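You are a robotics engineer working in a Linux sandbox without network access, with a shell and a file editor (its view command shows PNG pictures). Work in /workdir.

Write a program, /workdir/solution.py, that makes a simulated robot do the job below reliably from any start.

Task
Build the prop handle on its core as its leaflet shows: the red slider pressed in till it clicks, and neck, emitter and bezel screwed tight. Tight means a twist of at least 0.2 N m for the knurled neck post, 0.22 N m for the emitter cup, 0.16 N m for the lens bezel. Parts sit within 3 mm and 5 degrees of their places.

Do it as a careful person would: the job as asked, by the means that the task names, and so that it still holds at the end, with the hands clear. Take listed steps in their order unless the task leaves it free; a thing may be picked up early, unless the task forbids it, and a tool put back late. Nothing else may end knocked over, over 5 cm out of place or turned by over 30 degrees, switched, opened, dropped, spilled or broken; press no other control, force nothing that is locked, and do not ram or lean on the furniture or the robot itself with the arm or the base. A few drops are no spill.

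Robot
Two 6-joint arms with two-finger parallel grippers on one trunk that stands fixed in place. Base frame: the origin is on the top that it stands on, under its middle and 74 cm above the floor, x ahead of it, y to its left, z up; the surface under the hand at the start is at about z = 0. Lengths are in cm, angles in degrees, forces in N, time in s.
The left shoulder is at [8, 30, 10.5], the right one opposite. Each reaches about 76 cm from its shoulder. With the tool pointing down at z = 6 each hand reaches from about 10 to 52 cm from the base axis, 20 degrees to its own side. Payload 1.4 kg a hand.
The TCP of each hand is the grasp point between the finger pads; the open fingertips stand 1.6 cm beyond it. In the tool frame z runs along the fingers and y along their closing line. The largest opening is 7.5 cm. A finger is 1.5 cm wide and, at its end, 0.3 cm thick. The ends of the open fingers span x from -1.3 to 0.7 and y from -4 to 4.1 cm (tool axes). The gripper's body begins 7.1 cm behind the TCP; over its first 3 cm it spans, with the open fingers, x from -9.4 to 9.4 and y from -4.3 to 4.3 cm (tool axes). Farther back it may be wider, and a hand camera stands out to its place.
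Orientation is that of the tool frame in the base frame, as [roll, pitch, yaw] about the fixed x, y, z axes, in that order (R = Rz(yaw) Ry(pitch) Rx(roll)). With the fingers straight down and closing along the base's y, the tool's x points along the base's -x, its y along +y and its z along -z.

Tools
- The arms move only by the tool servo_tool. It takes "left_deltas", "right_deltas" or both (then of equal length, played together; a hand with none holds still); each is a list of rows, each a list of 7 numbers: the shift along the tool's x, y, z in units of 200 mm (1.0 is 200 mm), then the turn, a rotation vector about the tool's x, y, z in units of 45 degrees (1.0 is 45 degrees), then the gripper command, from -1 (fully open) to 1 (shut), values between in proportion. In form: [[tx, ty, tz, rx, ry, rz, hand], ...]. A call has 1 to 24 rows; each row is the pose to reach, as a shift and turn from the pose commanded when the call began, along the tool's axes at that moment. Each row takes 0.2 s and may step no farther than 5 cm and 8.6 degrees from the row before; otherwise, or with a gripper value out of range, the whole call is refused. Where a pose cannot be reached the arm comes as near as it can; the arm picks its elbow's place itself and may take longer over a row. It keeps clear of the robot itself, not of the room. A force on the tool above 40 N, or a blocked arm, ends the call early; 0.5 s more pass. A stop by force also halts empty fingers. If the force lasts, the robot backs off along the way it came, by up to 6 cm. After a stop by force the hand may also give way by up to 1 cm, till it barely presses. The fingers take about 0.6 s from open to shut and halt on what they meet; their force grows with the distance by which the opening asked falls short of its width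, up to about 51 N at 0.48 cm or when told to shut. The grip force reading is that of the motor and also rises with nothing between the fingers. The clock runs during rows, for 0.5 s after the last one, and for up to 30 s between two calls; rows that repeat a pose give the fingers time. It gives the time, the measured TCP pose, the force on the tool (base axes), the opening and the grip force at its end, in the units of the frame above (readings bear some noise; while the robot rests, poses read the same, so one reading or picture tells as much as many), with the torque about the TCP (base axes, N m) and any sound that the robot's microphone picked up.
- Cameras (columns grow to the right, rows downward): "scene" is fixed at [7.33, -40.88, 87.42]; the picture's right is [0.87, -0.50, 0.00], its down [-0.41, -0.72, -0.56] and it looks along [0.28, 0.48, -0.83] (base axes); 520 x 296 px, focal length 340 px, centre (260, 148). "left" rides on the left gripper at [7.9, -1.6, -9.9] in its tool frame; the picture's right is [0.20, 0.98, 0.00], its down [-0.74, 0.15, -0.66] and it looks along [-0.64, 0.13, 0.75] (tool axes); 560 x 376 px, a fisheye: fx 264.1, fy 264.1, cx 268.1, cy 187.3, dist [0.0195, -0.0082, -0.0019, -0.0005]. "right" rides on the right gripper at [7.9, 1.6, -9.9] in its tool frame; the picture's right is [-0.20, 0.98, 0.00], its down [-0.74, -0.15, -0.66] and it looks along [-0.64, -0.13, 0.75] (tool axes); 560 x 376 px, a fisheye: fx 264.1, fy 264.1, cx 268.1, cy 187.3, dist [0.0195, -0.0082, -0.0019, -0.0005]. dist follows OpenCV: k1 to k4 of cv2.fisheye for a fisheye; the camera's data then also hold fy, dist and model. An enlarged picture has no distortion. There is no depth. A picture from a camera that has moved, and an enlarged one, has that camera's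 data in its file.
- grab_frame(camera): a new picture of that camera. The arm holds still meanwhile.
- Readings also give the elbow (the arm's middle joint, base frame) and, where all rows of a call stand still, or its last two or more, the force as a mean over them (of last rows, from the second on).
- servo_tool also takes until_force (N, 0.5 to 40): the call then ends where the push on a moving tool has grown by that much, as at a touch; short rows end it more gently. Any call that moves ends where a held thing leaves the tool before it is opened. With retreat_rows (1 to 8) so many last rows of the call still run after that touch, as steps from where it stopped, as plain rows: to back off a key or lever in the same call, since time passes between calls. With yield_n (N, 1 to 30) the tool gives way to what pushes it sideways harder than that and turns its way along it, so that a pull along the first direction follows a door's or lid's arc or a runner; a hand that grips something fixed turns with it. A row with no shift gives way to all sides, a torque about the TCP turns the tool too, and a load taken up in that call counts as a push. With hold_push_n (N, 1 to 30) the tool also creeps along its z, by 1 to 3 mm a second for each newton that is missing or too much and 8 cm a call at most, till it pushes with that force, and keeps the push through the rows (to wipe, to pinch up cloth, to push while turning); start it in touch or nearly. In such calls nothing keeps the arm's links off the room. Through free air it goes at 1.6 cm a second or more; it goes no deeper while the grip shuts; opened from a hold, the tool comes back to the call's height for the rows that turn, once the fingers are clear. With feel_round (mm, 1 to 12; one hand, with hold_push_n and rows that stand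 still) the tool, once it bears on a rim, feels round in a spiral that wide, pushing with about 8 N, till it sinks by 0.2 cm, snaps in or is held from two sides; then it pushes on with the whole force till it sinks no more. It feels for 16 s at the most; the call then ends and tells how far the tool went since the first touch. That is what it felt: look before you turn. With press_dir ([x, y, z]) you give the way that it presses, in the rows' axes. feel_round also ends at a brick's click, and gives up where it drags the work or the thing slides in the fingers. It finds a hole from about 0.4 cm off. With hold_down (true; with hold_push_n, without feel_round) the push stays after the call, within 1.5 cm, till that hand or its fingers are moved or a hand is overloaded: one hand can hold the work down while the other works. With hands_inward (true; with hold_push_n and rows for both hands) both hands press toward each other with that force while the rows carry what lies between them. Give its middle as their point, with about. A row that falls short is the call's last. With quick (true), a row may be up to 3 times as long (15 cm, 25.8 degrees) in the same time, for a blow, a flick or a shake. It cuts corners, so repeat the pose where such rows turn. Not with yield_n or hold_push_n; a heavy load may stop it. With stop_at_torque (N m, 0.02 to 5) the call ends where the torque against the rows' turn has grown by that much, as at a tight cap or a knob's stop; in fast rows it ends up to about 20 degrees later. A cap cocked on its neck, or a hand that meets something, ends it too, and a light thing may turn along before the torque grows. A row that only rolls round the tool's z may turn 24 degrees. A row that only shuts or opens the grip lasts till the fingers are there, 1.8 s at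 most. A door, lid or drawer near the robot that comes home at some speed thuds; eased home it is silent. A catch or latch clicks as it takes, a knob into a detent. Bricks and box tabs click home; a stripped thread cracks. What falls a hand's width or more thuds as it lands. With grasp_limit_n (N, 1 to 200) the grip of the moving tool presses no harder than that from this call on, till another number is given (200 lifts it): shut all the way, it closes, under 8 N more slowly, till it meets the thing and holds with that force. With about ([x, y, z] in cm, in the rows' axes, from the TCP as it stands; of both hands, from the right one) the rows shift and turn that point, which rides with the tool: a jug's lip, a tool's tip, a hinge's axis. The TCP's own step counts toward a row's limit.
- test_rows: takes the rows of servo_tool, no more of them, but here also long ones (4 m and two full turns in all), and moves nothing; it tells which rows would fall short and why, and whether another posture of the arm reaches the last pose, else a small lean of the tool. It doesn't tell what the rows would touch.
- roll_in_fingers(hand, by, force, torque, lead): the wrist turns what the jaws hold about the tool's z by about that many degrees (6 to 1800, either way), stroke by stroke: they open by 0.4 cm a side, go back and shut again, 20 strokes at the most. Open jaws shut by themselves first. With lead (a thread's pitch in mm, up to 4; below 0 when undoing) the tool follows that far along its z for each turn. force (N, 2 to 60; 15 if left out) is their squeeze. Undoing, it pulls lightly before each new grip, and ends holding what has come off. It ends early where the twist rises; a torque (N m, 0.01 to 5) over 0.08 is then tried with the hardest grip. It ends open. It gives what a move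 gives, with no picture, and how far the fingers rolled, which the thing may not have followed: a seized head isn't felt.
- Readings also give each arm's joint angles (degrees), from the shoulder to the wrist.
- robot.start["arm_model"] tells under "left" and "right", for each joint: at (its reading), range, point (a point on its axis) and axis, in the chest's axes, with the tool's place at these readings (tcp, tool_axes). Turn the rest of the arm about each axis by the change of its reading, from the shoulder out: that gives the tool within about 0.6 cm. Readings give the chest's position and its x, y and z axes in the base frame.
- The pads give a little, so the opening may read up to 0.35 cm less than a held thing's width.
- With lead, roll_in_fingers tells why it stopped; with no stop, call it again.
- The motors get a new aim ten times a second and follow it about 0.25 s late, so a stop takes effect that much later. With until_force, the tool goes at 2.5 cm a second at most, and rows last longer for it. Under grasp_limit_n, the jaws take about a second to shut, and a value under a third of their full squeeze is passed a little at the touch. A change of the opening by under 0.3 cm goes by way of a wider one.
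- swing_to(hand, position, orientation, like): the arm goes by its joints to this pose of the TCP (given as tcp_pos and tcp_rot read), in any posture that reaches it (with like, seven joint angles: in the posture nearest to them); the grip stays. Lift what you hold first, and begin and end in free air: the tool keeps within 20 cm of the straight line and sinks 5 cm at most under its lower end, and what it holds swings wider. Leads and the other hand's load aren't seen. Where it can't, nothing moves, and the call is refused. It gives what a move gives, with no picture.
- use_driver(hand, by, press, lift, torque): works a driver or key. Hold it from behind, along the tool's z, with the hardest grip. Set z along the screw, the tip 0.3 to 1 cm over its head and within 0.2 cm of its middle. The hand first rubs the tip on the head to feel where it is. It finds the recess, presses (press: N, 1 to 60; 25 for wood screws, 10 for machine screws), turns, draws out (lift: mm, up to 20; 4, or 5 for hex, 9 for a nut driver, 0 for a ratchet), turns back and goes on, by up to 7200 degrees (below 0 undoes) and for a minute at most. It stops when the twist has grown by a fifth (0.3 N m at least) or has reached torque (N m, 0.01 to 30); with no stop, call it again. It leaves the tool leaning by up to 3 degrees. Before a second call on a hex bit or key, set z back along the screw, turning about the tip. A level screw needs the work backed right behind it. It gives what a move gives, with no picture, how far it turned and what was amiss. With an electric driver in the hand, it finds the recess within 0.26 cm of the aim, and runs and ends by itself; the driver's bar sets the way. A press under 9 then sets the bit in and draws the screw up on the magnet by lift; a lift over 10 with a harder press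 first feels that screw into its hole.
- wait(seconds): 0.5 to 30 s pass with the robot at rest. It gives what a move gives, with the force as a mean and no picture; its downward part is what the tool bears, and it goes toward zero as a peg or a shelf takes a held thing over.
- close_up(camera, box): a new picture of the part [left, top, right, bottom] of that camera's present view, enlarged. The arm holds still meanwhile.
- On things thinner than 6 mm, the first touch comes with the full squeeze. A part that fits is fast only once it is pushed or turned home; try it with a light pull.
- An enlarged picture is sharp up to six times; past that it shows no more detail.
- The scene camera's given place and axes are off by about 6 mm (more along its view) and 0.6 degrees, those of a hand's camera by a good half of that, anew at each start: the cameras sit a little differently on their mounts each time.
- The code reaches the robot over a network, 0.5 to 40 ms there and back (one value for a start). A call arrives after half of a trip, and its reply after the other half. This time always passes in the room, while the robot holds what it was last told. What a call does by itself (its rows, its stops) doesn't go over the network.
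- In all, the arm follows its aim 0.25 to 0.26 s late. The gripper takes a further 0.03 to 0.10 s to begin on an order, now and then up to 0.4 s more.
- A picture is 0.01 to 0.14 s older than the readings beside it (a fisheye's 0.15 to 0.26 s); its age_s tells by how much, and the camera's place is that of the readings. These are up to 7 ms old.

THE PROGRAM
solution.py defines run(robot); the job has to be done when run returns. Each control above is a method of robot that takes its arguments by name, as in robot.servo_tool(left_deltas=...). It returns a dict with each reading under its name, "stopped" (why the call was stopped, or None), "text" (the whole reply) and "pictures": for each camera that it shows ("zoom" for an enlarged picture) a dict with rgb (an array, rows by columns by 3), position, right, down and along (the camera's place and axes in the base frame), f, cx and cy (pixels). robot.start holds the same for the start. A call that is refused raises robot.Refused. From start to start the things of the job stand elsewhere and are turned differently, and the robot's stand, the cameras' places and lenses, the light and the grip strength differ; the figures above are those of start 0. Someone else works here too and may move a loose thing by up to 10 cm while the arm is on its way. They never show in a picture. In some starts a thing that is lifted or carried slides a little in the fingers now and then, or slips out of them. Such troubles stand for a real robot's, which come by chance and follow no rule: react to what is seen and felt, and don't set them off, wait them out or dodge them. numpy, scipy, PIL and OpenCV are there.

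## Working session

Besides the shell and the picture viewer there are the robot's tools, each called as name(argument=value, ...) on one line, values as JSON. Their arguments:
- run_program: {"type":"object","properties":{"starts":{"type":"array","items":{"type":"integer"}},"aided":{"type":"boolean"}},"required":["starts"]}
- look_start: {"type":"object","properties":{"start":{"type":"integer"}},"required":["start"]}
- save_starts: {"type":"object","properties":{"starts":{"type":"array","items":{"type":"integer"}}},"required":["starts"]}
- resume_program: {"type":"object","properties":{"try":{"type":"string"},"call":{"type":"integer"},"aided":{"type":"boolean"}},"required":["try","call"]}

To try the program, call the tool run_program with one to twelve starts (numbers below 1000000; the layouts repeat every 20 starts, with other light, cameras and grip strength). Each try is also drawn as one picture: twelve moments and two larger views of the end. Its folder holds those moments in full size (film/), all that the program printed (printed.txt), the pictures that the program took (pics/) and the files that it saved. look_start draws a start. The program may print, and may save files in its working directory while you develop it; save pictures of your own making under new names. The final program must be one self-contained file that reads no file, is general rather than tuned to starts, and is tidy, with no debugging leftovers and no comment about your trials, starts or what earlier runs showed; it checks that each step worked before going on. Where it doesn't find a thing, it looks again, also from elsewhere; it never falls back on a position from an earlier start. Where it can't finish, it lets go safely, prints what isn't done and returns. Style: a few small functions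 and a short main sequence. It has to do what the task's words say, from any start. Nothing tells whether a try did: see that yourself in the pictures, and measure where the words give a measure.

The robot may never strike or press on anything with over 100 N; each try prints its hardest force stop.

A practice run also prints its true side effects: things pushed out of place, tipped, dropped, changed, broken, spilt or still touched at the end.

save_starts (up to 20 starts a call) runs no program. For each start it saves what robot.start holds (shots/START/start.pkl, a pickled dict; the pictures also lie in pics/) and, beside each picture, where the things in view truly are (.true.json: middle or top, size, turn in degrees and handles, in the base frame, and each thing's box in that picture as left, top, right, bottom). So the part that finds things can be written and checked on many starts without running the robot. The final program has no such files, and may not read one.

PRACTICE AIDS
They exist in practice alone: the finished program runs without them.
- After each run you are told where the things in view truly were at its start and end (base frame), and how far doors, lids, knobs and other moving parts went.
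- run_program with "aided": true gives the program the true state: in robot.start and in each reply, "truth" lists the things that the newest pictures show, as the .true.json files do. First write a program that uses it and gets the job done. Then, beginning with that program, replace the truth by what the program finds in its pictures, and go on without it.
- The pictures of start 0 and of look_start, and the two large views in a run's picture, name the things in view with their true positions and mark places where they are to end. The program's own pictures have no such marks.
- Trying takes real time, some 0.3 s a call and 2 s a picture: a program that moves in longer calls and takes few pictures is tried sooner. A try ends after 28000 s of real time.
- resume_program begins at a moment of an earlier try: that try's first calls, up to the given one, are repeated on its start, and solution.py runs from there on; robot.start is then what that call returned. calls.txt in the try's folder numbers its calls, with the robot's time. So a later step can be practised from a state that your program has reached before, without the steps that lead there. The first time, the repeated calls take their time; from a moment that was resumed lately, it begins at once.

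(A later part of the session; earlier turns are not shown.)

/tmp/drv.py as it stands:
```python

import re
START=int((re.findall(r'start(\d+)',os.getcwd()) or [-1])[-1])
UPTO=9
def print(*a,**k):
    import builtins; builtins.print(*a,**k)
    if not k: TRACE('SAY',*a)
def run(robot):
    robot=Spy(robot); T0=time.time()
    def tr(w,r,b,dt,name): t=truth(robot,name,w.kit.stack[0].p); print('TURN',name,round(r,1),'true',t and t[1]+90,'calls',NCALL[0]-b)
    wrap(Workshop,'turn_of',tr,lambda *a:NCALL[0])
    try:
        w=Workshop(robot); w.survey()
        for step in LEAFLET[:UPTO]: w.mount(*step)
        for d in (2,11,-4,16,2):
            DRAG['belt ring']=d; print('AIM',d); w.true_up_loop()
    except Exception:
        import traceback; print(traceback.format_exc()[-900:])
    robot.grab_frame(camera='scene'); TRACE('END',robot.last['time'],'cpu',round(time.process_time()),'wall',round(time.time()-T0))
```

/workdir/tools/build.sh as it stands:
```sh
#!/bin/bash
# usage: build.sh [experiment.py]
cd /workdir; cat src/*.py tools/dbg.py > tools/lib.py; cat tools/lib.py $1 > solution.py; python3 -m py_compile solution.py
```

```bash
cd /workdir && cat src/f_job.py && wc -l src/*.py
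```

```text
# ---------------------------------------------------------------- the work

# Where a hand stands to look over the table: x, y to its own side, z and heading.
LOOKOUTS = [(20, 16, 15, -30), (26, 26, 15, 0), (24, 20, 15, -85), (26, 36, 14, 55), (38, 24, 14, -60), (26, 20, 13, -125),
            (24, 40, 12, 100)]


class Workshop:
    """The two arms at the kit."""

    def __init__(self, robot):
        self.robot, self.kit = robot, Kit((33, 3))
        self.arms = [Arm(robot, 'left'), Arm(robot, 'right')]
        self.worker = self.arms[0]  # the arm that has last gone for a part
        self.seat, self.entry = np.eye(4), 0.  # where the present part belongs, and how far above that it enters
        self.mishaps, self.lifted, self.caught = 0, False, False  # caught: its thread or latch has taken it

    def other(self, arm):
        return self.arms[arm is self.arms[0]]

    def around(self, arm):
        """All that an arm has to keep clear of; the other arm comes last."""
        other = self.other(arm)
        return self.kit.obstacles() + [Spheres(other.spheres(other.T, other.gap, other.load) + [0, 0, 0, 2])]

    def entered(self, foot):
        """Whether the present part, with its foot at this place, has begun to go on."""
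        offset = foot - self.seat[:3, 3]
        return np.hypot(*offset[:2]) < 1 and (self.caught or offset[2] < self.entry - .3)

    def hands(self):
        return [finger for arm in self.arms for finger in arm.fingers()]

    def travel(self, arm, goal, rest=3):
        arm.watching = None
        reply = arm.follow(route(arm, goal, self.around(arm), arm.load), rest=rest)
        if reply['stopped']:
            raise Trouble(f'the {arm.name} arm was stopped on its way: {reply["stopped"]}')

    def room_for(self, arm, T, work, enough):
        """How far an arm at a pose keeps from the other arm at some poses (work), if that is not enough."""
        return min(Spheres(self.other(arm).spheres(W, OPEN)).clearance(arm.spheres(T, OPEN), enough) for W in work)

    def park(self, arm, work=()):
        """Takes an arm back to its side, away from the other arm and its next poses."""
        rests = [pose((x, y * arm.side, 17), leaning(heading * arm.side, 30)) for x, y, heading in ((26, 32, 0), (24, 42, 35))]
        work = [self.other(arm).T, *work]
        self.travel(arm, max(rests, key=lambda T: self.room_for(arm, T, work, 6 + 3 * self.mishaps)), rest=0)

    def make_way(self, arm, work):
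        """Parks the other arm, if it is near these poses of an arm."""
        other, enough = self.other(arm), 3.5 + 3 * self.mishaps
        if self.room_for(other, other.T, work, enough) < enough:
            self.park(other, work)

    # ------------------------------------------------------------ finding

    def find_kit(self):
        """Finds the kit in a hand camera's view: the best of some fits that begin at several places in front of the robot."""
        for x, y, heading in ((22, 26, -25), (26, 30, -50), (24, 28, 0)):
            for arm in self.arms:
                self.travel(arm, pose((x, y * arm.side, 15), leaning(heading * arm.side, 0)))
                view, (J, _) = arm.look(), arm.model.camera_errors(arm.q, arm.play)
                C, guesses = J @ arm.model.C @ J.T + spread([3, 2.5, 0], 0), [(32, y) for y in range(-9, 22, 6)]
                trials = [(Fit([view], Kit(guess).landmarks(), view.eye, C, arm.fingers()), guess) for guess in guesses]
                fit, guess = max(trials, key=lambda trial: trial[0].score)
                if fit.score > .45:
                    return Kit(guess + (fit.x[:3] @ fit.motion[:3, :3])[:2])
        raise Trouble('the kit is not to be seen')

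    def calibrate(self, arm):
        """Looks at the kit from several sides, to learn how the arm differs from its readings."""
        self.travel(arm, pose((30, 28 * arm.side, 15), leaning(0, 30)))
        arm.find_fingers()
        good = 0
        for x, y, z, heading, lean in [(4, 22, 12, 0, 0), (2, 19, 11, -45, 15), (-5, 24, 10, 10, 35), (-5, 26, 17, -20, 20),
                                       (0, 15, 21, -45, 40), (-2, 25, 11, -60, 35), (-8, 16, 14, 0, 25), (4, 30, 14, -40, 25)]:
            T = pose(self.kit.board.p + (x, y * arm.side, z), leaning(heading * arm.side, lean))
            if good < 6 and fits(arm, [T], OPEN, self.around(arm), 1.):
                self.travel(arm, T)
                good += arm.register(arm.look(), self.kit.landmarks(), self.hands()) is not None
        self.kit.bases[arm.side].T[:2, 3] = apply(arm.model.stand(arm.model.x), self.kit.bases[arm.side].p)[:2]
        self.park(arm)
        if good < 3:
            raise Trouble(f'the {arm.name} camera does not find the kit')

    def survey(self):
        """Finds the kit, calibrates both arms on it, and finds the parts that lie loose."""
        self.kit = self.find_kit()
        for arm in self.arms:
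            self.calibrate(arm)
        self.search()

    def lookouts(self, near):
        """Arms and their poses from which the table is seen: at first over a point, if one is given, and round it."""
        shift, close = np.random.default_rng(self.mishaps).normal(size=4) * min(self.mishaps, 2), []
        posts = [(arm, pose((x, y * arm.side, z) + shift[:3] * [1.5, 1.5, 0], leaning(heading * arm.side + 8 * shift[3], 0)))
                 for x, y, z, heading in LOOKOUTS for arm in self.arms[::-1]]
        if near is None:
            return posts
        for turn, arm in product((0, 50, -50), (self.worker, self.other(self.worker))):
            heading = bearing(arm, near) + turn + 8 * shift[3]
            close.append((arm, pose(near * [1, 1, 0] + rot(2, heading) @ (-5, 0, 14), leaning(heading, 5))))
        return close + sorted(posts, key=lambda post: np.linalg.norm(post[1][:3, 3] - near))

    def search(self, near=None):
        """Looks over the table from one place after another, till no part is missing."""
        for arm, T in self.lookouts(near):
            if self.kit.missing() and fits(arm, [T], OPEN, self.kit.obstacles(), 1., 2):
                try:
                    self.make_way(arm, [T])
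                    arm.opening = OPEN
                    self.travel(arm, T)
                except Trouble:
                    continue
                self.spot(arm)

    def spot(self, arm):
        """Takes a close look at all that has the colour of a missing part, and notes the parts that it finds."""
        view, blockers = arm.look(), arm.fingers() + self.around(arm)[-1:]
        arm.register(view, self.kit.landmarks(), blockers)
        for name, spot in strangers(view, self.kit, blockers, sorted(self.kit.missing())):
            part = name in self.kit.missing() and recognise(arm.look(spot, 5), name, spot, self.kit, blockers)
            if part:
                part.loose = True
                self.kit.parts.insert(0, part)

    def sight(self, arm, part):
        """Looks whether a waiting part is where it was taken to be, and corrects its pose."""
        arm.register(arm.look(), self.kit.landmarks(), self.hands())
        if self.entered(part.p):
            return
        view = arm.look(part.middle, 4.5)
        if part.loose:
            seen = recognise(view, part.name, part.middle, self.kit, self.hands(), part)
        else:
            others = [other for other in self.kit.landmarks() if other is not part] + self.kit.fittings[:3] + [self.kit.board]
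            seen, fit = refit(view, part, [.4, .4, .08], [.7, .7, 3], self.hands() + others)
            seen = self.kit.levelled(seen, view.eye) if fit.score > .35 else None
        if seen is None:
            if part.loose or self.mishaps:
                self.kit.parts.remove(part)
            raise Trouble(f'the {part.name} is not where it was')
        change, part.T = twist_between(part.T, seen.T, part.middle), seen.T
        if np.linalg.norm(change[:3]) > 1.2 or np.degrees(np.linalg.norm(change[3:])) > 10:
            raise Trouble(f'the {part.name} lies otherwise than it seemed')

    # ------------------------------------------------------------ picking up and putting down

    def close_on(self, arm, part, grasp, way):
        """Leads the open fingers round a part, from above or behind (way), and shuts them unless they meet something."""
        G = part.T @ grasp
        arm.follow([way(G, 1.2)], step=1.5, rest=1)
        if not arm.follow([G], step=.4, until_force=8)['stopped'] or np.linalg.norm((arm.T - G)[:3, 3]) < .3:
            arm.settle(G, .12)
            arm.grip(0, grasp_limit_n=200)
        arm.load = part.at(inv(arm.T) @ part.T)

    def draw_back(self, arm, opening, T):
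        arm.load = None
        arm.grip(opening)
        arm.follow([T], step=1.5)

    def pick(self, arm, part, grasp):
        """Takes a waiting part and lifts it clear, unless it has entered: the core might come out of its holder with it."""
        self.worker, opening = arm, width_of(part.name, grasp) + slack(self.mishaps)
        self.make_way(arm, [above(part.T @ grasp, distance) for distance in (0, 6)])
        try:
            arm.opening = opening
            self.travel(arm, above(part.T @ grasp, 4))
        except Trouble:
            arm.barred += [arm.model.aim(part.T @ grasp, 0)] * part.loose
            raise
        self.sight(arm, part)
        self.close_on(arm, part, grasp, above)
        free = not self.entered(part.p)
        if arm.holds() and free:
            arm.load = squared(arm.load, grasp)
            arm.follow([raised(arm.T, 1.8)], step=.6, free=False)
        if not arm.holds():
            self.draw_back(arm, opening, above(part.T @ grasp, 4))
            if self.mishaps % 2:
                self.kit.parts.remove(part)
            raise Trouble(f'the fingers have not got hold of the {part.name}')
        self.kit.parts.remove(part)
        self.lifted, self.caught = True, self.caught and not free
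        if free:
            arm.follow([raised(arm.target, 4)], step=2)
            self.check_grip(arm)

    def check_grip(self, arm):
        if not arm.holds():
            raise Trouble(f'the {arm.load.name} has slipped from the fingers')

    def let_go(self, arm):
        """Opens the fingers and draws the hand back."""
        arm.load = None
        arm.grip(arm.gap + 1.2)
        here = arm.T
        away = [pose(rot(2, heading_of(here)) @ (-4.5, 0, dz)) @ here for dz in (2.5, 1, 4, 0)]
        arm.follow([max(away, key=lambda T: min(arm.clearance(T, arm.gap, self.around(arm), limit=1.), arm.room(T) / 4))], step=1.5, rest=3)

    def set_down(self, arm):
        """Puts the held part on a free place. It may topple there, so it counts as missing."""
        ways = list(placings(arm, self.kit, arm.load, self.kit.free_places(), self.mishaps, anyhow=True))
        if not ways:
            raise Trouble(f'there is no place to put the {arm.load.name} down')
        G = next((part for part in ways[:30] if part.tilt < 50 and self.plan(upright(part, self.kit))), ways[0]).T @ inv(arm.load.T)
        self.make_way(arm, [G, raised(G, 6)])
        self.travel(arm, raised(G, 4), rest=0)
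        arm.follow([raised(G, 1.2)], step=1.5, rest=1)
        arm.follow([raised(G, .1)], step=.3, until_force=4)
        self.draw_back(arm, arm.gap + 1.2, raised(G, 4))

    def hand_over(self, giver, G, taker, grasp):
        """Holds the part out at a pose, where the other arm looks at it twice and takes it."""
        self.make_way(giver, [G])
        self.travel(giver, G)
        part, opening = giver.held, width_of(giver.load.name, grasp) + 1.6
        taker.opening = opening
        self.travel(taker, backed(part.T @ grasp, 6))
        for doubt in (.6, .2):
            giver.rest()
            self.check_grip(giver)
            part, fit = refit(taker.look(part.middle, 4.5), part, doubt, 10 * doubt, self.hands())
            if fit.score < .35:
                raise Trouble(f'the {part.name} is not to be seen in the hand')
            taker.follow([backed(part.T @ grasp, 3.5)], step=1.5, rest=3)
        self.close_on(taker, part, grasp, backed)
        if not taker.holds():
            self.draw_back(taker, opening, backed(part.T @ grasp, 6))
            raise Trouble(f'the {taker.name} hand has not got hold of the {part.name}')
        self.worker, taker.load = taker, squared(taker.load, grasp)
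        self.draw_back(giver, giver.gap + 1.2, backed(giver.T, 6))

    def pass_on(self, part):
        """Takes a part that has fallen over and hands it to the other arm. Gives that arm's plan, or None."""
        for giver, low in islice(grasps(self.arms, self.kit, part, range(-180, 180, 5), [0], 15, self.mishaps, low=True), 30):
            load = part.at(inv(low))
            for taker, grasp, seats in islice(plans(takings(self.other(giver), giver, load), self.kit, part.name, self.seat, self.entry), 6):
                G = meeting(taker, grasp, giver, load, self.kit, self.mishaps)
                if G is not None:
                    self.pick(giver, part, low)
                    self.hand_over(giver, G, taker, grasp)
                    return taker, grasp, seats
        return None

    def rearrange(self, part):
        """Stands a part on a handier place; if that can't be done, lays it there."""
        places, skews = self.kit.free_places(), [0] if part.name in CLOCKED else [0, -12, 12]
        for arm, grasp in chain(grasps(self.arms, self.kit, part, range(-180, 180, 5), skews, 0, self.mishaps),
                                grasps(self.arms, self.kit, part, range(45, 135, 15), [-90, 90], 0, self.mishaps)):
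            if any(placings(arm, self.kit, part.at(inv(grasp)), places, 0, anyhow=self.mishaps > 2)):
                self.pick(arm, part, grasp)
                return self.set_down(arm)
        self.kit.parts.remove(part)

    # ------------------------------------------------------------ leading a part to its seat

    def plan(self, part):
        """An arm and a grasp that take a part as it lies and bring it to its seat, and the seats that they reach; or None."""
        options = grasps(self.arms, self.kit, part, range(25, 65, 5), [0], 55 if self.kit.on_core(part) else 40, self.mishaps)
        return next(plans(options, self.kit, part.name, self.seat, self.entry), None)

    def watch(self, arm, point, work):
        """Brings an arm to where its camera sees a point from the side of the other hand's poses (work)."""
        best = heading_of(work[0]) - 85 * arm.side
        if arm.watching is not None and abs(arm.watching[0] - best) < 25 and np.linalg.norm(arm.watching[1] - point) < 3:
            if self.room_for(arm, arm.T, work, 3.5) >= 3.5:
                return
        for heading in sorted(range(-120, 121, 10), key=lambda h: abs(h - best) + .3 * abs(h - bearing(arm, point))):
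            for distance, height, lean in ((11, 9, 48), (14, 10, 50), (7, 8, 50), (13, -6, 63), (9, -4, 63)):
                T = pose(point + rot(2, heading) @ (-distance, 0, height), leaning(heading, lean))
< truncated lines 275-291 >
...      self.rearrange(part)
            raise Trouble(f'no grasp fits the {name} as it lay')
        (arm, grasp, seats), height = way, part.p[2] - self.seat[2, 3] if entered else self.entry
        start = raised(seats[len(seats) // 2], height)
        work = [raised(start, dz) @ grasp for dz in (0, 4, -min(9, height))]
        self.make_way(arm, work + [arm.T] * bool(arm.load))
        if not arm.load:
            self.pick(arm, part, grasp)
        if not self.entered(part.p):
            self.travel(arm, raised(start, 2.5) @ inv(arm.load.T), rest=0)
        self.watch(self.other(arm), start[:3, 3], work)
        return arm, seats

    def measure(self, arm, point, doubt):
        """Sees from both hands how the held part lies to the stack, and corrects its pose in the hand."""
        held, axes, blockers = arm.held, np.kron(np.eye(2), arm.T[:3, :3]), self.hands()
        x, C = np.zeros(6), axes @ spread(np.array([1, .4, 1]) * doubt, np.array([3, 10, 3]) * doubt) @ axes.T
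        if held.name != 'slider' and not is_across(held.name, inv(arm.load.T)):
            C[5, 5] += np.radians(10 * doubt) ** 2
        origin, seen = apply(arm.T, PAD * UP), 0
        for eye in (arm, self.other(arm)):
            view, moved = eye.look(point, 3.4), held.at(twist(x, origin) @ held.T)
            anchor = eye.register(view, self.kit.stack, blockers + [moved], enough=.3, doubt=.1)
            sight = unit(point - view.eye)
            depth, nod = np.r_[.25 * sight, 0, 0, 0], np.r_[0, 0, 0, np.radians(2) * unit(np.cross(sight, UP))]
            noise = spread(.02, .5) + np.outer(depth, depth) + np.outer(nod, nod)
            fit = Fit([view], [moved], origin, C + noise, blockers + self.kit.stack)
            if anchor and fit.score > .3:
                x, C = fit.update(x, C, np.eye(6), noise)
                seen += 1
        arm.load = held.at(inv(arm.T) @ twist(x, origin) @ held.T)
        return seen

    def align(self, arm, goal, doubt=.3):
        """Holds the part at a goal near the stack, as both cameras see it."""
        sightings = 0
        for _ in range(5):
            arm.rest()
            self.check_grip(arm)
            before = arm.held.T
            seen = self.measure(arm, before[:3, 3] + .3 * UP, doubt)
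            change, doubt = twist_between(before, arm.held.T), .15 if seen == 2 else .5
            arm.settle(goal @ inv(arm.load.T))
            sightings += seen
            if seen == 2 and np.linalg.norm(change[:3]) < .15 and np.degrees(np.linalg.norm(change[3:])) < 2:
                return
        if sightings < 2:
            raise Trouble(f'the {arm.load.name} is not to be seen in the hand')

    def height(self, arm, seat):
        return arm.held.p[2] - seat[2, 3]

    def lead_down(self, arm, seat, depth, slack):
        """Lowers the held part to depth cm over its seat. Where it meets something, it is aligned anew."""
        entry, depth = min(self.entry, self.height(arm, seat)), min(depth, self.height(arm, seat))
        for attempt in range(7):
            aim = pose(rot(2, 90 * attempt) @ (.12 * (attempt > 1), 0, 0)) @ seat
            if attempt or not self.entered(arm.held.p):
                arm.follow([raised(seat, entry + .6) @ inv(arm.load.T)], step=.8, rest=1)
                self.align(arm, raised(aim, entry + .3))
            for dz, step in ((max(entry - 1.6, depth), .2), (depth, .5)):
                if arm.follow([raised(aim, dz) @ inv(arm.load.T)], step=step, until_force=5 + attempt, free=False)['stopped'] or dz == depth:
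                    break
            self.check_grip(arm)
            if self.height(arm, seat) < depth + slack:
                return
            entry = min(entry, self.height(arm, seat))
        raise Trouble(f'the {arm.load.name} does not go on')

    def eyes(self, arm, point):
        """The arms as they stand, and then as they see a point from elsewhere."""
        yield from (arm, self.other(arm))
        for eye in (arm, self.other(arm)):
            try:
                eye.watching = None
                self.watch(eye, point, [self.other(eye).T])
                yield eye
            except Trouble:
                continue

    def check_seat(self, arm, done=True, expected=True):
        """Makes sure that the topmost part sits as it should. If not, it is struck off the stack and waits where it is seen."""
        *rest, part = self.kit.stack
        sightings = []
        for eye in self.eyes(arm, part.middle):
            view = eye.look(part.middle, 4.5)
            eye.register(view, rest + [self.kit.holder], self.hands() + [part], enough=.3, doubt=.1)
            guesses = [part.at(part.T @ pose(R=rot(2, turn))) for turn in range(0, 360, 3 if part.name in DRAG else 360)]
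            seen, fit = max((refit(view, guess, [.06, .06, .15], [.5, .5, 4], self.hands() + rest) for guess in guesses),
                            key=evidence)
            turn = wrapped(heading_of(seen.T) - heading_of(part.T)) * (part.name in DRAG)
            likely = expected or part.name in COLOURS and coloured(view, seen, self.hands() + rest)
            score = fit.score - .2 * (not likely) - (fit.x[2] < -.25)
            if score > .35 and done and fit.x[2] < .25 and abs(turn) < 3:
                part.T = part.T @ pose(R=rot(2, turn))
                return
            sightings.append((score, seen))
        self.kit.stack.pop()
        score, seen = max(sightings, key=lambda sighting: sighting[0])
        if score > .4:
            self.kit.parts.insert(0, seen)
        raise Trouble(f'the {part.name} does not sit on the stack as it should')

    def leave(self, arm, seat):
        """Leaves the held part at its seat."""
        self.kit.stack.append(arm.load.at(seat))
        self.let_go(arm)
        self.check_seat(arm)

    # ------------------------------------------------------------ the three ways to mount a part

    def slip_on(self, arm, seats):
        """Lowers a part on to the stack, as far as the hand can go."""
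        seat, lowest = seats[len(seats) // 2], min(self.entry, self.height(arm, seats[0]))
        while lowest > .05 and fits(arm, [raised(seat, max(lowest - .2, .05)) @ inv(arm.load.T)], arm.gap + .3, self.kit.obstacles(), .1):
            lowest = max(lowest - .2, .05)
        self.lead_down(arm, seat, lowest, .3)
        self.leave(arm, seat)

    def press_in(self, arm, seats):
        """Leads a part into its slot and presses it till it clicks."""
        self.lead_down(arm, seats[0], .1, .9)
        for force in (1.5, 3, 4.5, 6):
            if not arm.clicked:
                arm.press(raised(seats[0], .1) @ inv(arm.load.T), force)
        arm.press(seats[0] @ inv(arm.load.T), 0)
        if not arm.clicked:
            raise Trouble(f'the {arm.load.name} has not clicked')
        print(f'The {arm.load.name} has clicked.')
        self.caught = True
        self.leave(arm, seats[0])

    def screw_on(self, arm, seats):
        """Screws a part on, stroke by stroke, till it is tight."""
        seats = seats[len(seats) // 2 - 5:][:11]
        self.lead_down(arm, seats[5], THREAD - .1, .3)
        (pitch, tight, _), grasp, height = SCREWED[arm.load.name], inv(arm.load.T), self.height(arm, seats[0])
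        self.make_way(arm, [T @ grasp for T in seats[::2]])
        self.caught, opening, stroke, drag = True, arm.gap + 1, seats[5:], []
        for _ in range(50):
            heights = height - .1 - pitch * np.arange(len(stroke)) * STEP / 360
            if arm.follow([raised(T, dz) @ grasp for T, dz in zip(stroke, heights)][1:], turn=8, free=False, stop_at_torque=tight)['stopped']:
                reached = self.tighten(arm, seats, grasp, opening, np.median(drag or 0))
                if reached > TO_SPARE * tight:
                    print(f'The {arm.load.name} is tight, at {reached:.2f} N m.')
                    return self.leave(arm, seats[0])
            drag.append(arm.moment[2])
            height, stroke = max(heights[-1] + .1, 0), seats
            self.regrip(arm, [raised(T, height) @ grasp for T in seats], opening)
        raise Trouble(f'the {arm.load.name} does not get tight')

    def regrip(self, arm, stroke, opening):
        """Opens the fingers, goes back to the beginning of a stroke and grips again."""
        arm.grip(opening)
        arm.follow([T for T in stroke[:0:-1] if wrapped(heading_of(T) - heading_of(arm.T)) > 3] + stroke[:1], turn=8, rest=1)
        arm.grip(0)
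        self.check_grip(arm)

    def tighten(self, arm, seats, grasp, opening, drag):
        """Turns on in small steps till the part is tight or the stroke ends. Gives the twist beyond the drag, as read at rest."""
        self.regrip(arm, [T @ grasp for T in seats], opening)
        (_, tight, step), turn, twists = SCREWED[arm.load.name], 0, [0.]
        while np.mean(twists[-2:]) - drag <= TO_SPARE * tight and turn < STEP * (len(seats) - 2):
            turn += step
            arm.follow([seats[0] @ pose(R=rot(2, -turn)) @ grasp], free=False, rest=3)
            twists.append(arm.moment[2])
        arm.follow([arm.T], free=False)
        return np.mean(twists[-2:]) - drag

    # ------------------------------------------------------------ the parts that have to point one way

    def turn_of(self, name):
        """How far a part on the stack is turned from the leaflet's direction, as seen from its lug or loop."""
        part = next(part for part in self.kit.stack if part.name == name)
        lug = Body(name, part.shapes[1:], part.T)
        rest = [Body(other.name, other.shapes[:1], other.T) if other is part else other for other in self.kit.stack]
        point = apply(lug.T, corners_of(name, 1).mean(0))
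        for eye in self.eyes(self.arms[1], point):
            view = eye.look(point, 5)
            anchor = eye.register(view, rest + [self.kit.holder], self.hands() + [lug], enough=.3, doubt=.1)
            guesses = [lug.at(lug.T @ pose(R=rot(2, turn))) for turn in range(-36, 37, 3)]
            seen, fit = max((refit(view, guess, [.04, .04, .1], [.5, .5, 4], self.hands() + rest) for guess in guesses), key=evidence)
            if anchor and fit.score > .45 and share_in_sight(view, seen, self.hands() + rest) > .55 and view.shows(point, 80):
                part.T = part.T @ pose(R=rot(2, heading_of(seen.T) - heading_of(part.T)))
                return heading_of(part.T)
        raise Trouble(f'it is not to be seen which way the {name} points')

    def pinch_loop(self, turn):
        """Brings the belt ring to a turn: the right hand's fingers close till they just touch its loop on both sides."""
        arm, ring = self.arms[1], self.kit.stack[1]
        loop, opening = pose(ring.p, rot(2, turn)) @ pose(LOOP), LOOP_WIDTH + 1.4 + .11 * abs(heading_of(ring.T) - turn)
        poses = [backed(loop @ pose(R=leaning(90, lean)), PAD) for lean in (40, 45, 35, 50, 55, 60)]
        G = next((G for G in poses if fits(arm, [G, backed(G, 2), backed(G, 4)], opening, self.kit.obstacles())), None)
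        if G is None:
            raise Trouble('the fingers cannot get at the belt ring')
        self.make_way(arm, [G, backed(G, 4)])
        arm.opening = opening
        self.travel(arm, backed(G, 4))
        arm.follow([backed(G, 1.2)], step=1.5, rest=1)
        if not arm.follow([G], step=.4, until_force=8)['stopped']:
            arm.settle(G)
            arm.grip(LOOP_WIDTH)
        self.draw_back(arm, opening, backed(G, 4))
        arm.rest()

    def true_up_loop(self):
        """The rings that are laid on the belt ring may turn it; if they have, it is turned back."""
        aim, pinched = DRAG['belt ring'], False
        for _ in range(6):
            try:
                off = self.turn_of('belt ring') - DRAG['belt ring']
                if abs(off) < 3:
                    return
                print(f'Mishap: the belt ring has turned by {off:.0f} degrees.')
                aim -= pinched * np.clip(.7 * off, -4, 4)
                self.pinch_loop(aim)
                pinched = True
            except Trouble as trouble:
                print(f'Mishap: {trouble}.')

    def check_turns(self):
        for name in DRAG:
            off = self.turn_of(name)
            print(f'The {name} points {off:.1f} degrees off.')
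            if abs(off) > 5:
                raise Trouble(f'the {name} does not point as the leaflet shows')

    # ------------------------------------------------------------ mishaps

    def empty_hand(self):
        """Lets a part go that is on the stack or lost, and puts any other down."""
        arm = self.worker
        if arm.load:
            arm.rest()
            if arm.gap < .3 or self.entered(arm.held.p):
                self.let_go(arm)
            else:
                arm.follow([raised(arm.T, 2)], step=1)
                self.set_down(arm)

    def recover(self, name):
        """Empties the hand and finds the part again. Tells whether it has slid down to its seat by itself."""
        self.empty_hand()
        near, simple = apply(self.worker.T, PAD * UP), name not in (*SCREWED, 'slider')
        if self.lifted and name in self.kit.missing() and np.linalg.norm((near - self.seat[:3, 3])[:2]) < 6:
            self.kit.stack.append(Body(name, SHAPES[name], raised(self.seat, THREAD * (name in SCREWED))))
            try:
                self.check_seat(self.worker, done=simple, expected=False)
                return True
            except Trouble:
                pass
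        self.search(near)
        return False

    def mount(self, name, height):
        """Mounts the next part, with its foot at this height. After a mishap it clears up and tries again."""
        (self.seat, self.entry), self.lifted, self.caught = self.kit.seat(name, height), False, False
        for arm in self.arms:
            arm.barred.clear()
        work = self.press_in if name == 'slider' else self.screw_on if name in SCREWED else self.slip_on
        for self.mishaps in range(14):
            try:
                if not (self.mishaps and self.recover(name)):
                    work(*self.bring(name))
                return
            except Trouble as trouble:
                print(f'Mishap: {trouble}.')
        self.empty_hand()
        raise Trouble(f'the {name} could not be mounted')


def run(robot):
    shop, to_do = Workshop(robot), [name for name, _ in LEAFLET]
    try:
        shop.survey()
        for name, height in LEAFLET:
            if name == 'housing':
                shop.true_up_loop()
            shop.mount(name, height)
            to_do.remove(name)
        shop.check_turns()
        print('The handle is built.')
    except Trouble as trouble:
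        print(f'Not done: {trouble}. Not mounted: {", ".join(to_do) or "none"}.')
    for arm in shop.arms:
        try:
            shop.park(arm)
        except Trouble as trouble:
            print(f'Not parked: {trouble}.')
  233 src/a_geom.py
  194 src/b_vision.py
  283 src/c_arm.py
  304 src/d_kit.py
  209 src/e_plan.py
  578 src/f_job.py
 1801 total
```

```bash
cd /workdir && cat tools/mk.py; ls tools; cat tools/e13* 2>/dev/null || find . -name "e13*"
```

```text
#!/usr/bin/env python3
# usage: [DRV=e11] mk.py [ck=RUN:part] [python config...]
import sys,glob,base64,zlib,subprocess,os
cfg=[]
for a in sys.argv[1:]:
    if a.startswith('ck='):
        r,p=a[3:].split(':'); f=sorted(glob.glob(f'/workdir/runs/{r}/ck/*{p}*'))[0]; print(f)
        cfg.append('CK=%r'%base64.b64encode(zlib.compress(open(f,'rb').read())).decode())
    else: cfg.append(a)
open('/tmp/drv.py','w').write(open('/workdir/exp/'+os.environ.get('DRV','e10')+'.py').read().replace('#CONFIG','\n'.join(cfg)))
subprocess.run(['/workdir/tools/build.sh','/tmp/drv.py'])
aik.py
base0.py
belt.py
build.sh
cases.py
cover.py
dbg.py
ends.py
fits.py
flip.py
forces.py
guess.py
kin.py
kk.py
lib.py
mk.py
mont.py
off.py
opt.py
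opt2.py
plan.py
plan2.py
plot.py
rec.py
resume.sh
show.py
showlog.py
steps.py
strange.py
sub.py
vis0.py
./exp/e13.py
```

```bash
cd /workdir && cat exp/e13.py; cat tools/build.sh; cat tools/plan2.py | head -60; cat tools/kk.py; sed -n 272,293p src/f_job.py
```

```text
import re
START=int((re.findall(r'start(\d+)',os.getcwd()) or [-1])[-1])
#CONFIG
def print(*a,**k):
    import builtins; builtins.print(*a,**k)
    if not k: TRACE('SAY',*a)
def run(robot):
    robot=Spy(robot); T0=time.time()
    def tr(w,r,b,dt,name): t=truth(robot,name,w.kit.stack[0].p); print('TURN',name,round(r,1),'true',t and t[1]+90,'calls',NCALL[0]-b)
    wrap(Workshop,'turn_of',tr,lambda *a:NCALL[0])
    try:
        w=Workshop(robot); w.survey()
        for step in LEAFLET[:UPTO]: w.mount(*step)
        for d in (2,11,-4,16,2):
            DRAG['belt ring']=d; print('AIM',d); w.true_up_loop()
    except Exception:
        import traceback; print(traceback.format_exc()[-900:])
    robot.grab_frame(camera='scene'); TRACE('END',robot.last['time'],'cpu',round(time.process_time()),'wall',round(time.time()-T0))
#!/bin/bash
# usage: build.sh [experiment.py]
cd /workdir; cat src/*.py tools/dbg.py > tools/lib.py; cat tools/lib.py $1 > solution.py; python3 -m py_compile solution.py
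import sys; sys.path.insert(0,'/workdir/tools')
from off import *
from kk import KK
class R: pass
r=R(); r.start=pickle.load(open('/workdir/shots/0/start.pkl','rb')); lib.TRACE=lambda *a:None
def setup(K,name):
    w=Workshop(r); w.kit=kit=Kit(np.array(K))
    for n,z in LEAFLET:
        part=next((p for p in kit.parts if p.name==n),None)
        if part: kit.parts.remove(part)
        w.seat,w.entry=kit.seat(n,z)
        if n==name: return w
        kit.stack.append(Body(n,SHAPES[n],w.seat))
KK={0: (34.3, 4.0), 1: (34.3, 9.0), 2: (29.3, -6.0), 3: (29.3, 4.0), 4: (34.3, 4.0), 5: (34.3, 4.0), 6: (29.3, -1.0), 7: (34.3, 4.0), 8: (29.3, -1.0), 9: (34.3, -1.0), 10: (34.3, 4.0), 11: (34.3, 4.0), 12: (34.3, 9.0), 13: (34.3, 14.0), 14: (34.3, 4.0), 15: (34.3, 4.0), 16: (34.3, -1.0), 17: (34.3, 4.0), 18: (34.3, 9.0), 19: (34.3, -1.0)}
            for distance, height, lean in ((11, 9, 48), (14, 10, 50), (7, 8, 50), (13, -6, 63), (9, -4, 63)):
                T = pose(point + rot(2, heading) @ (-distance, 0, height), leaning(heading, lean))
                if fits(arm, [T], OPEN, self.kit.obstacles(), 1.) and self.room_for(arm, T, work, 4) >= 4:
                    arm.opening = OPEN
                    self.travel(arm, T)
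                    arm.watching = heading, point
                    return
        raise Trouble(f'the {arm.name} arm finds no place to watch from')

    def bring(self, name):
        """Takes a part and holds it over the stack. Gives the arm, and the seats to which it can turn the part."""
        part = next((part for part in self.kit.parts if part.name == name), None)
        if part is None:
            raise Trouble(f'the {name} is not to be seen')
        entered = self.entered(part.p)
        way = self.plan(part) or part.tilt > 50 and part.name in LOW_GRIPS and self.pass_on(part)
        if not way:
            if not entered:
                self.rearrange(part)
            raise Trouble(f'no grasp fits the {name} as it lay')
        (arm, grasp, seats), height = way, part.p[2] - self.seat[2, 3] if entered else self.entry
        start = raised(seats[len(seats) // 2], height)
```

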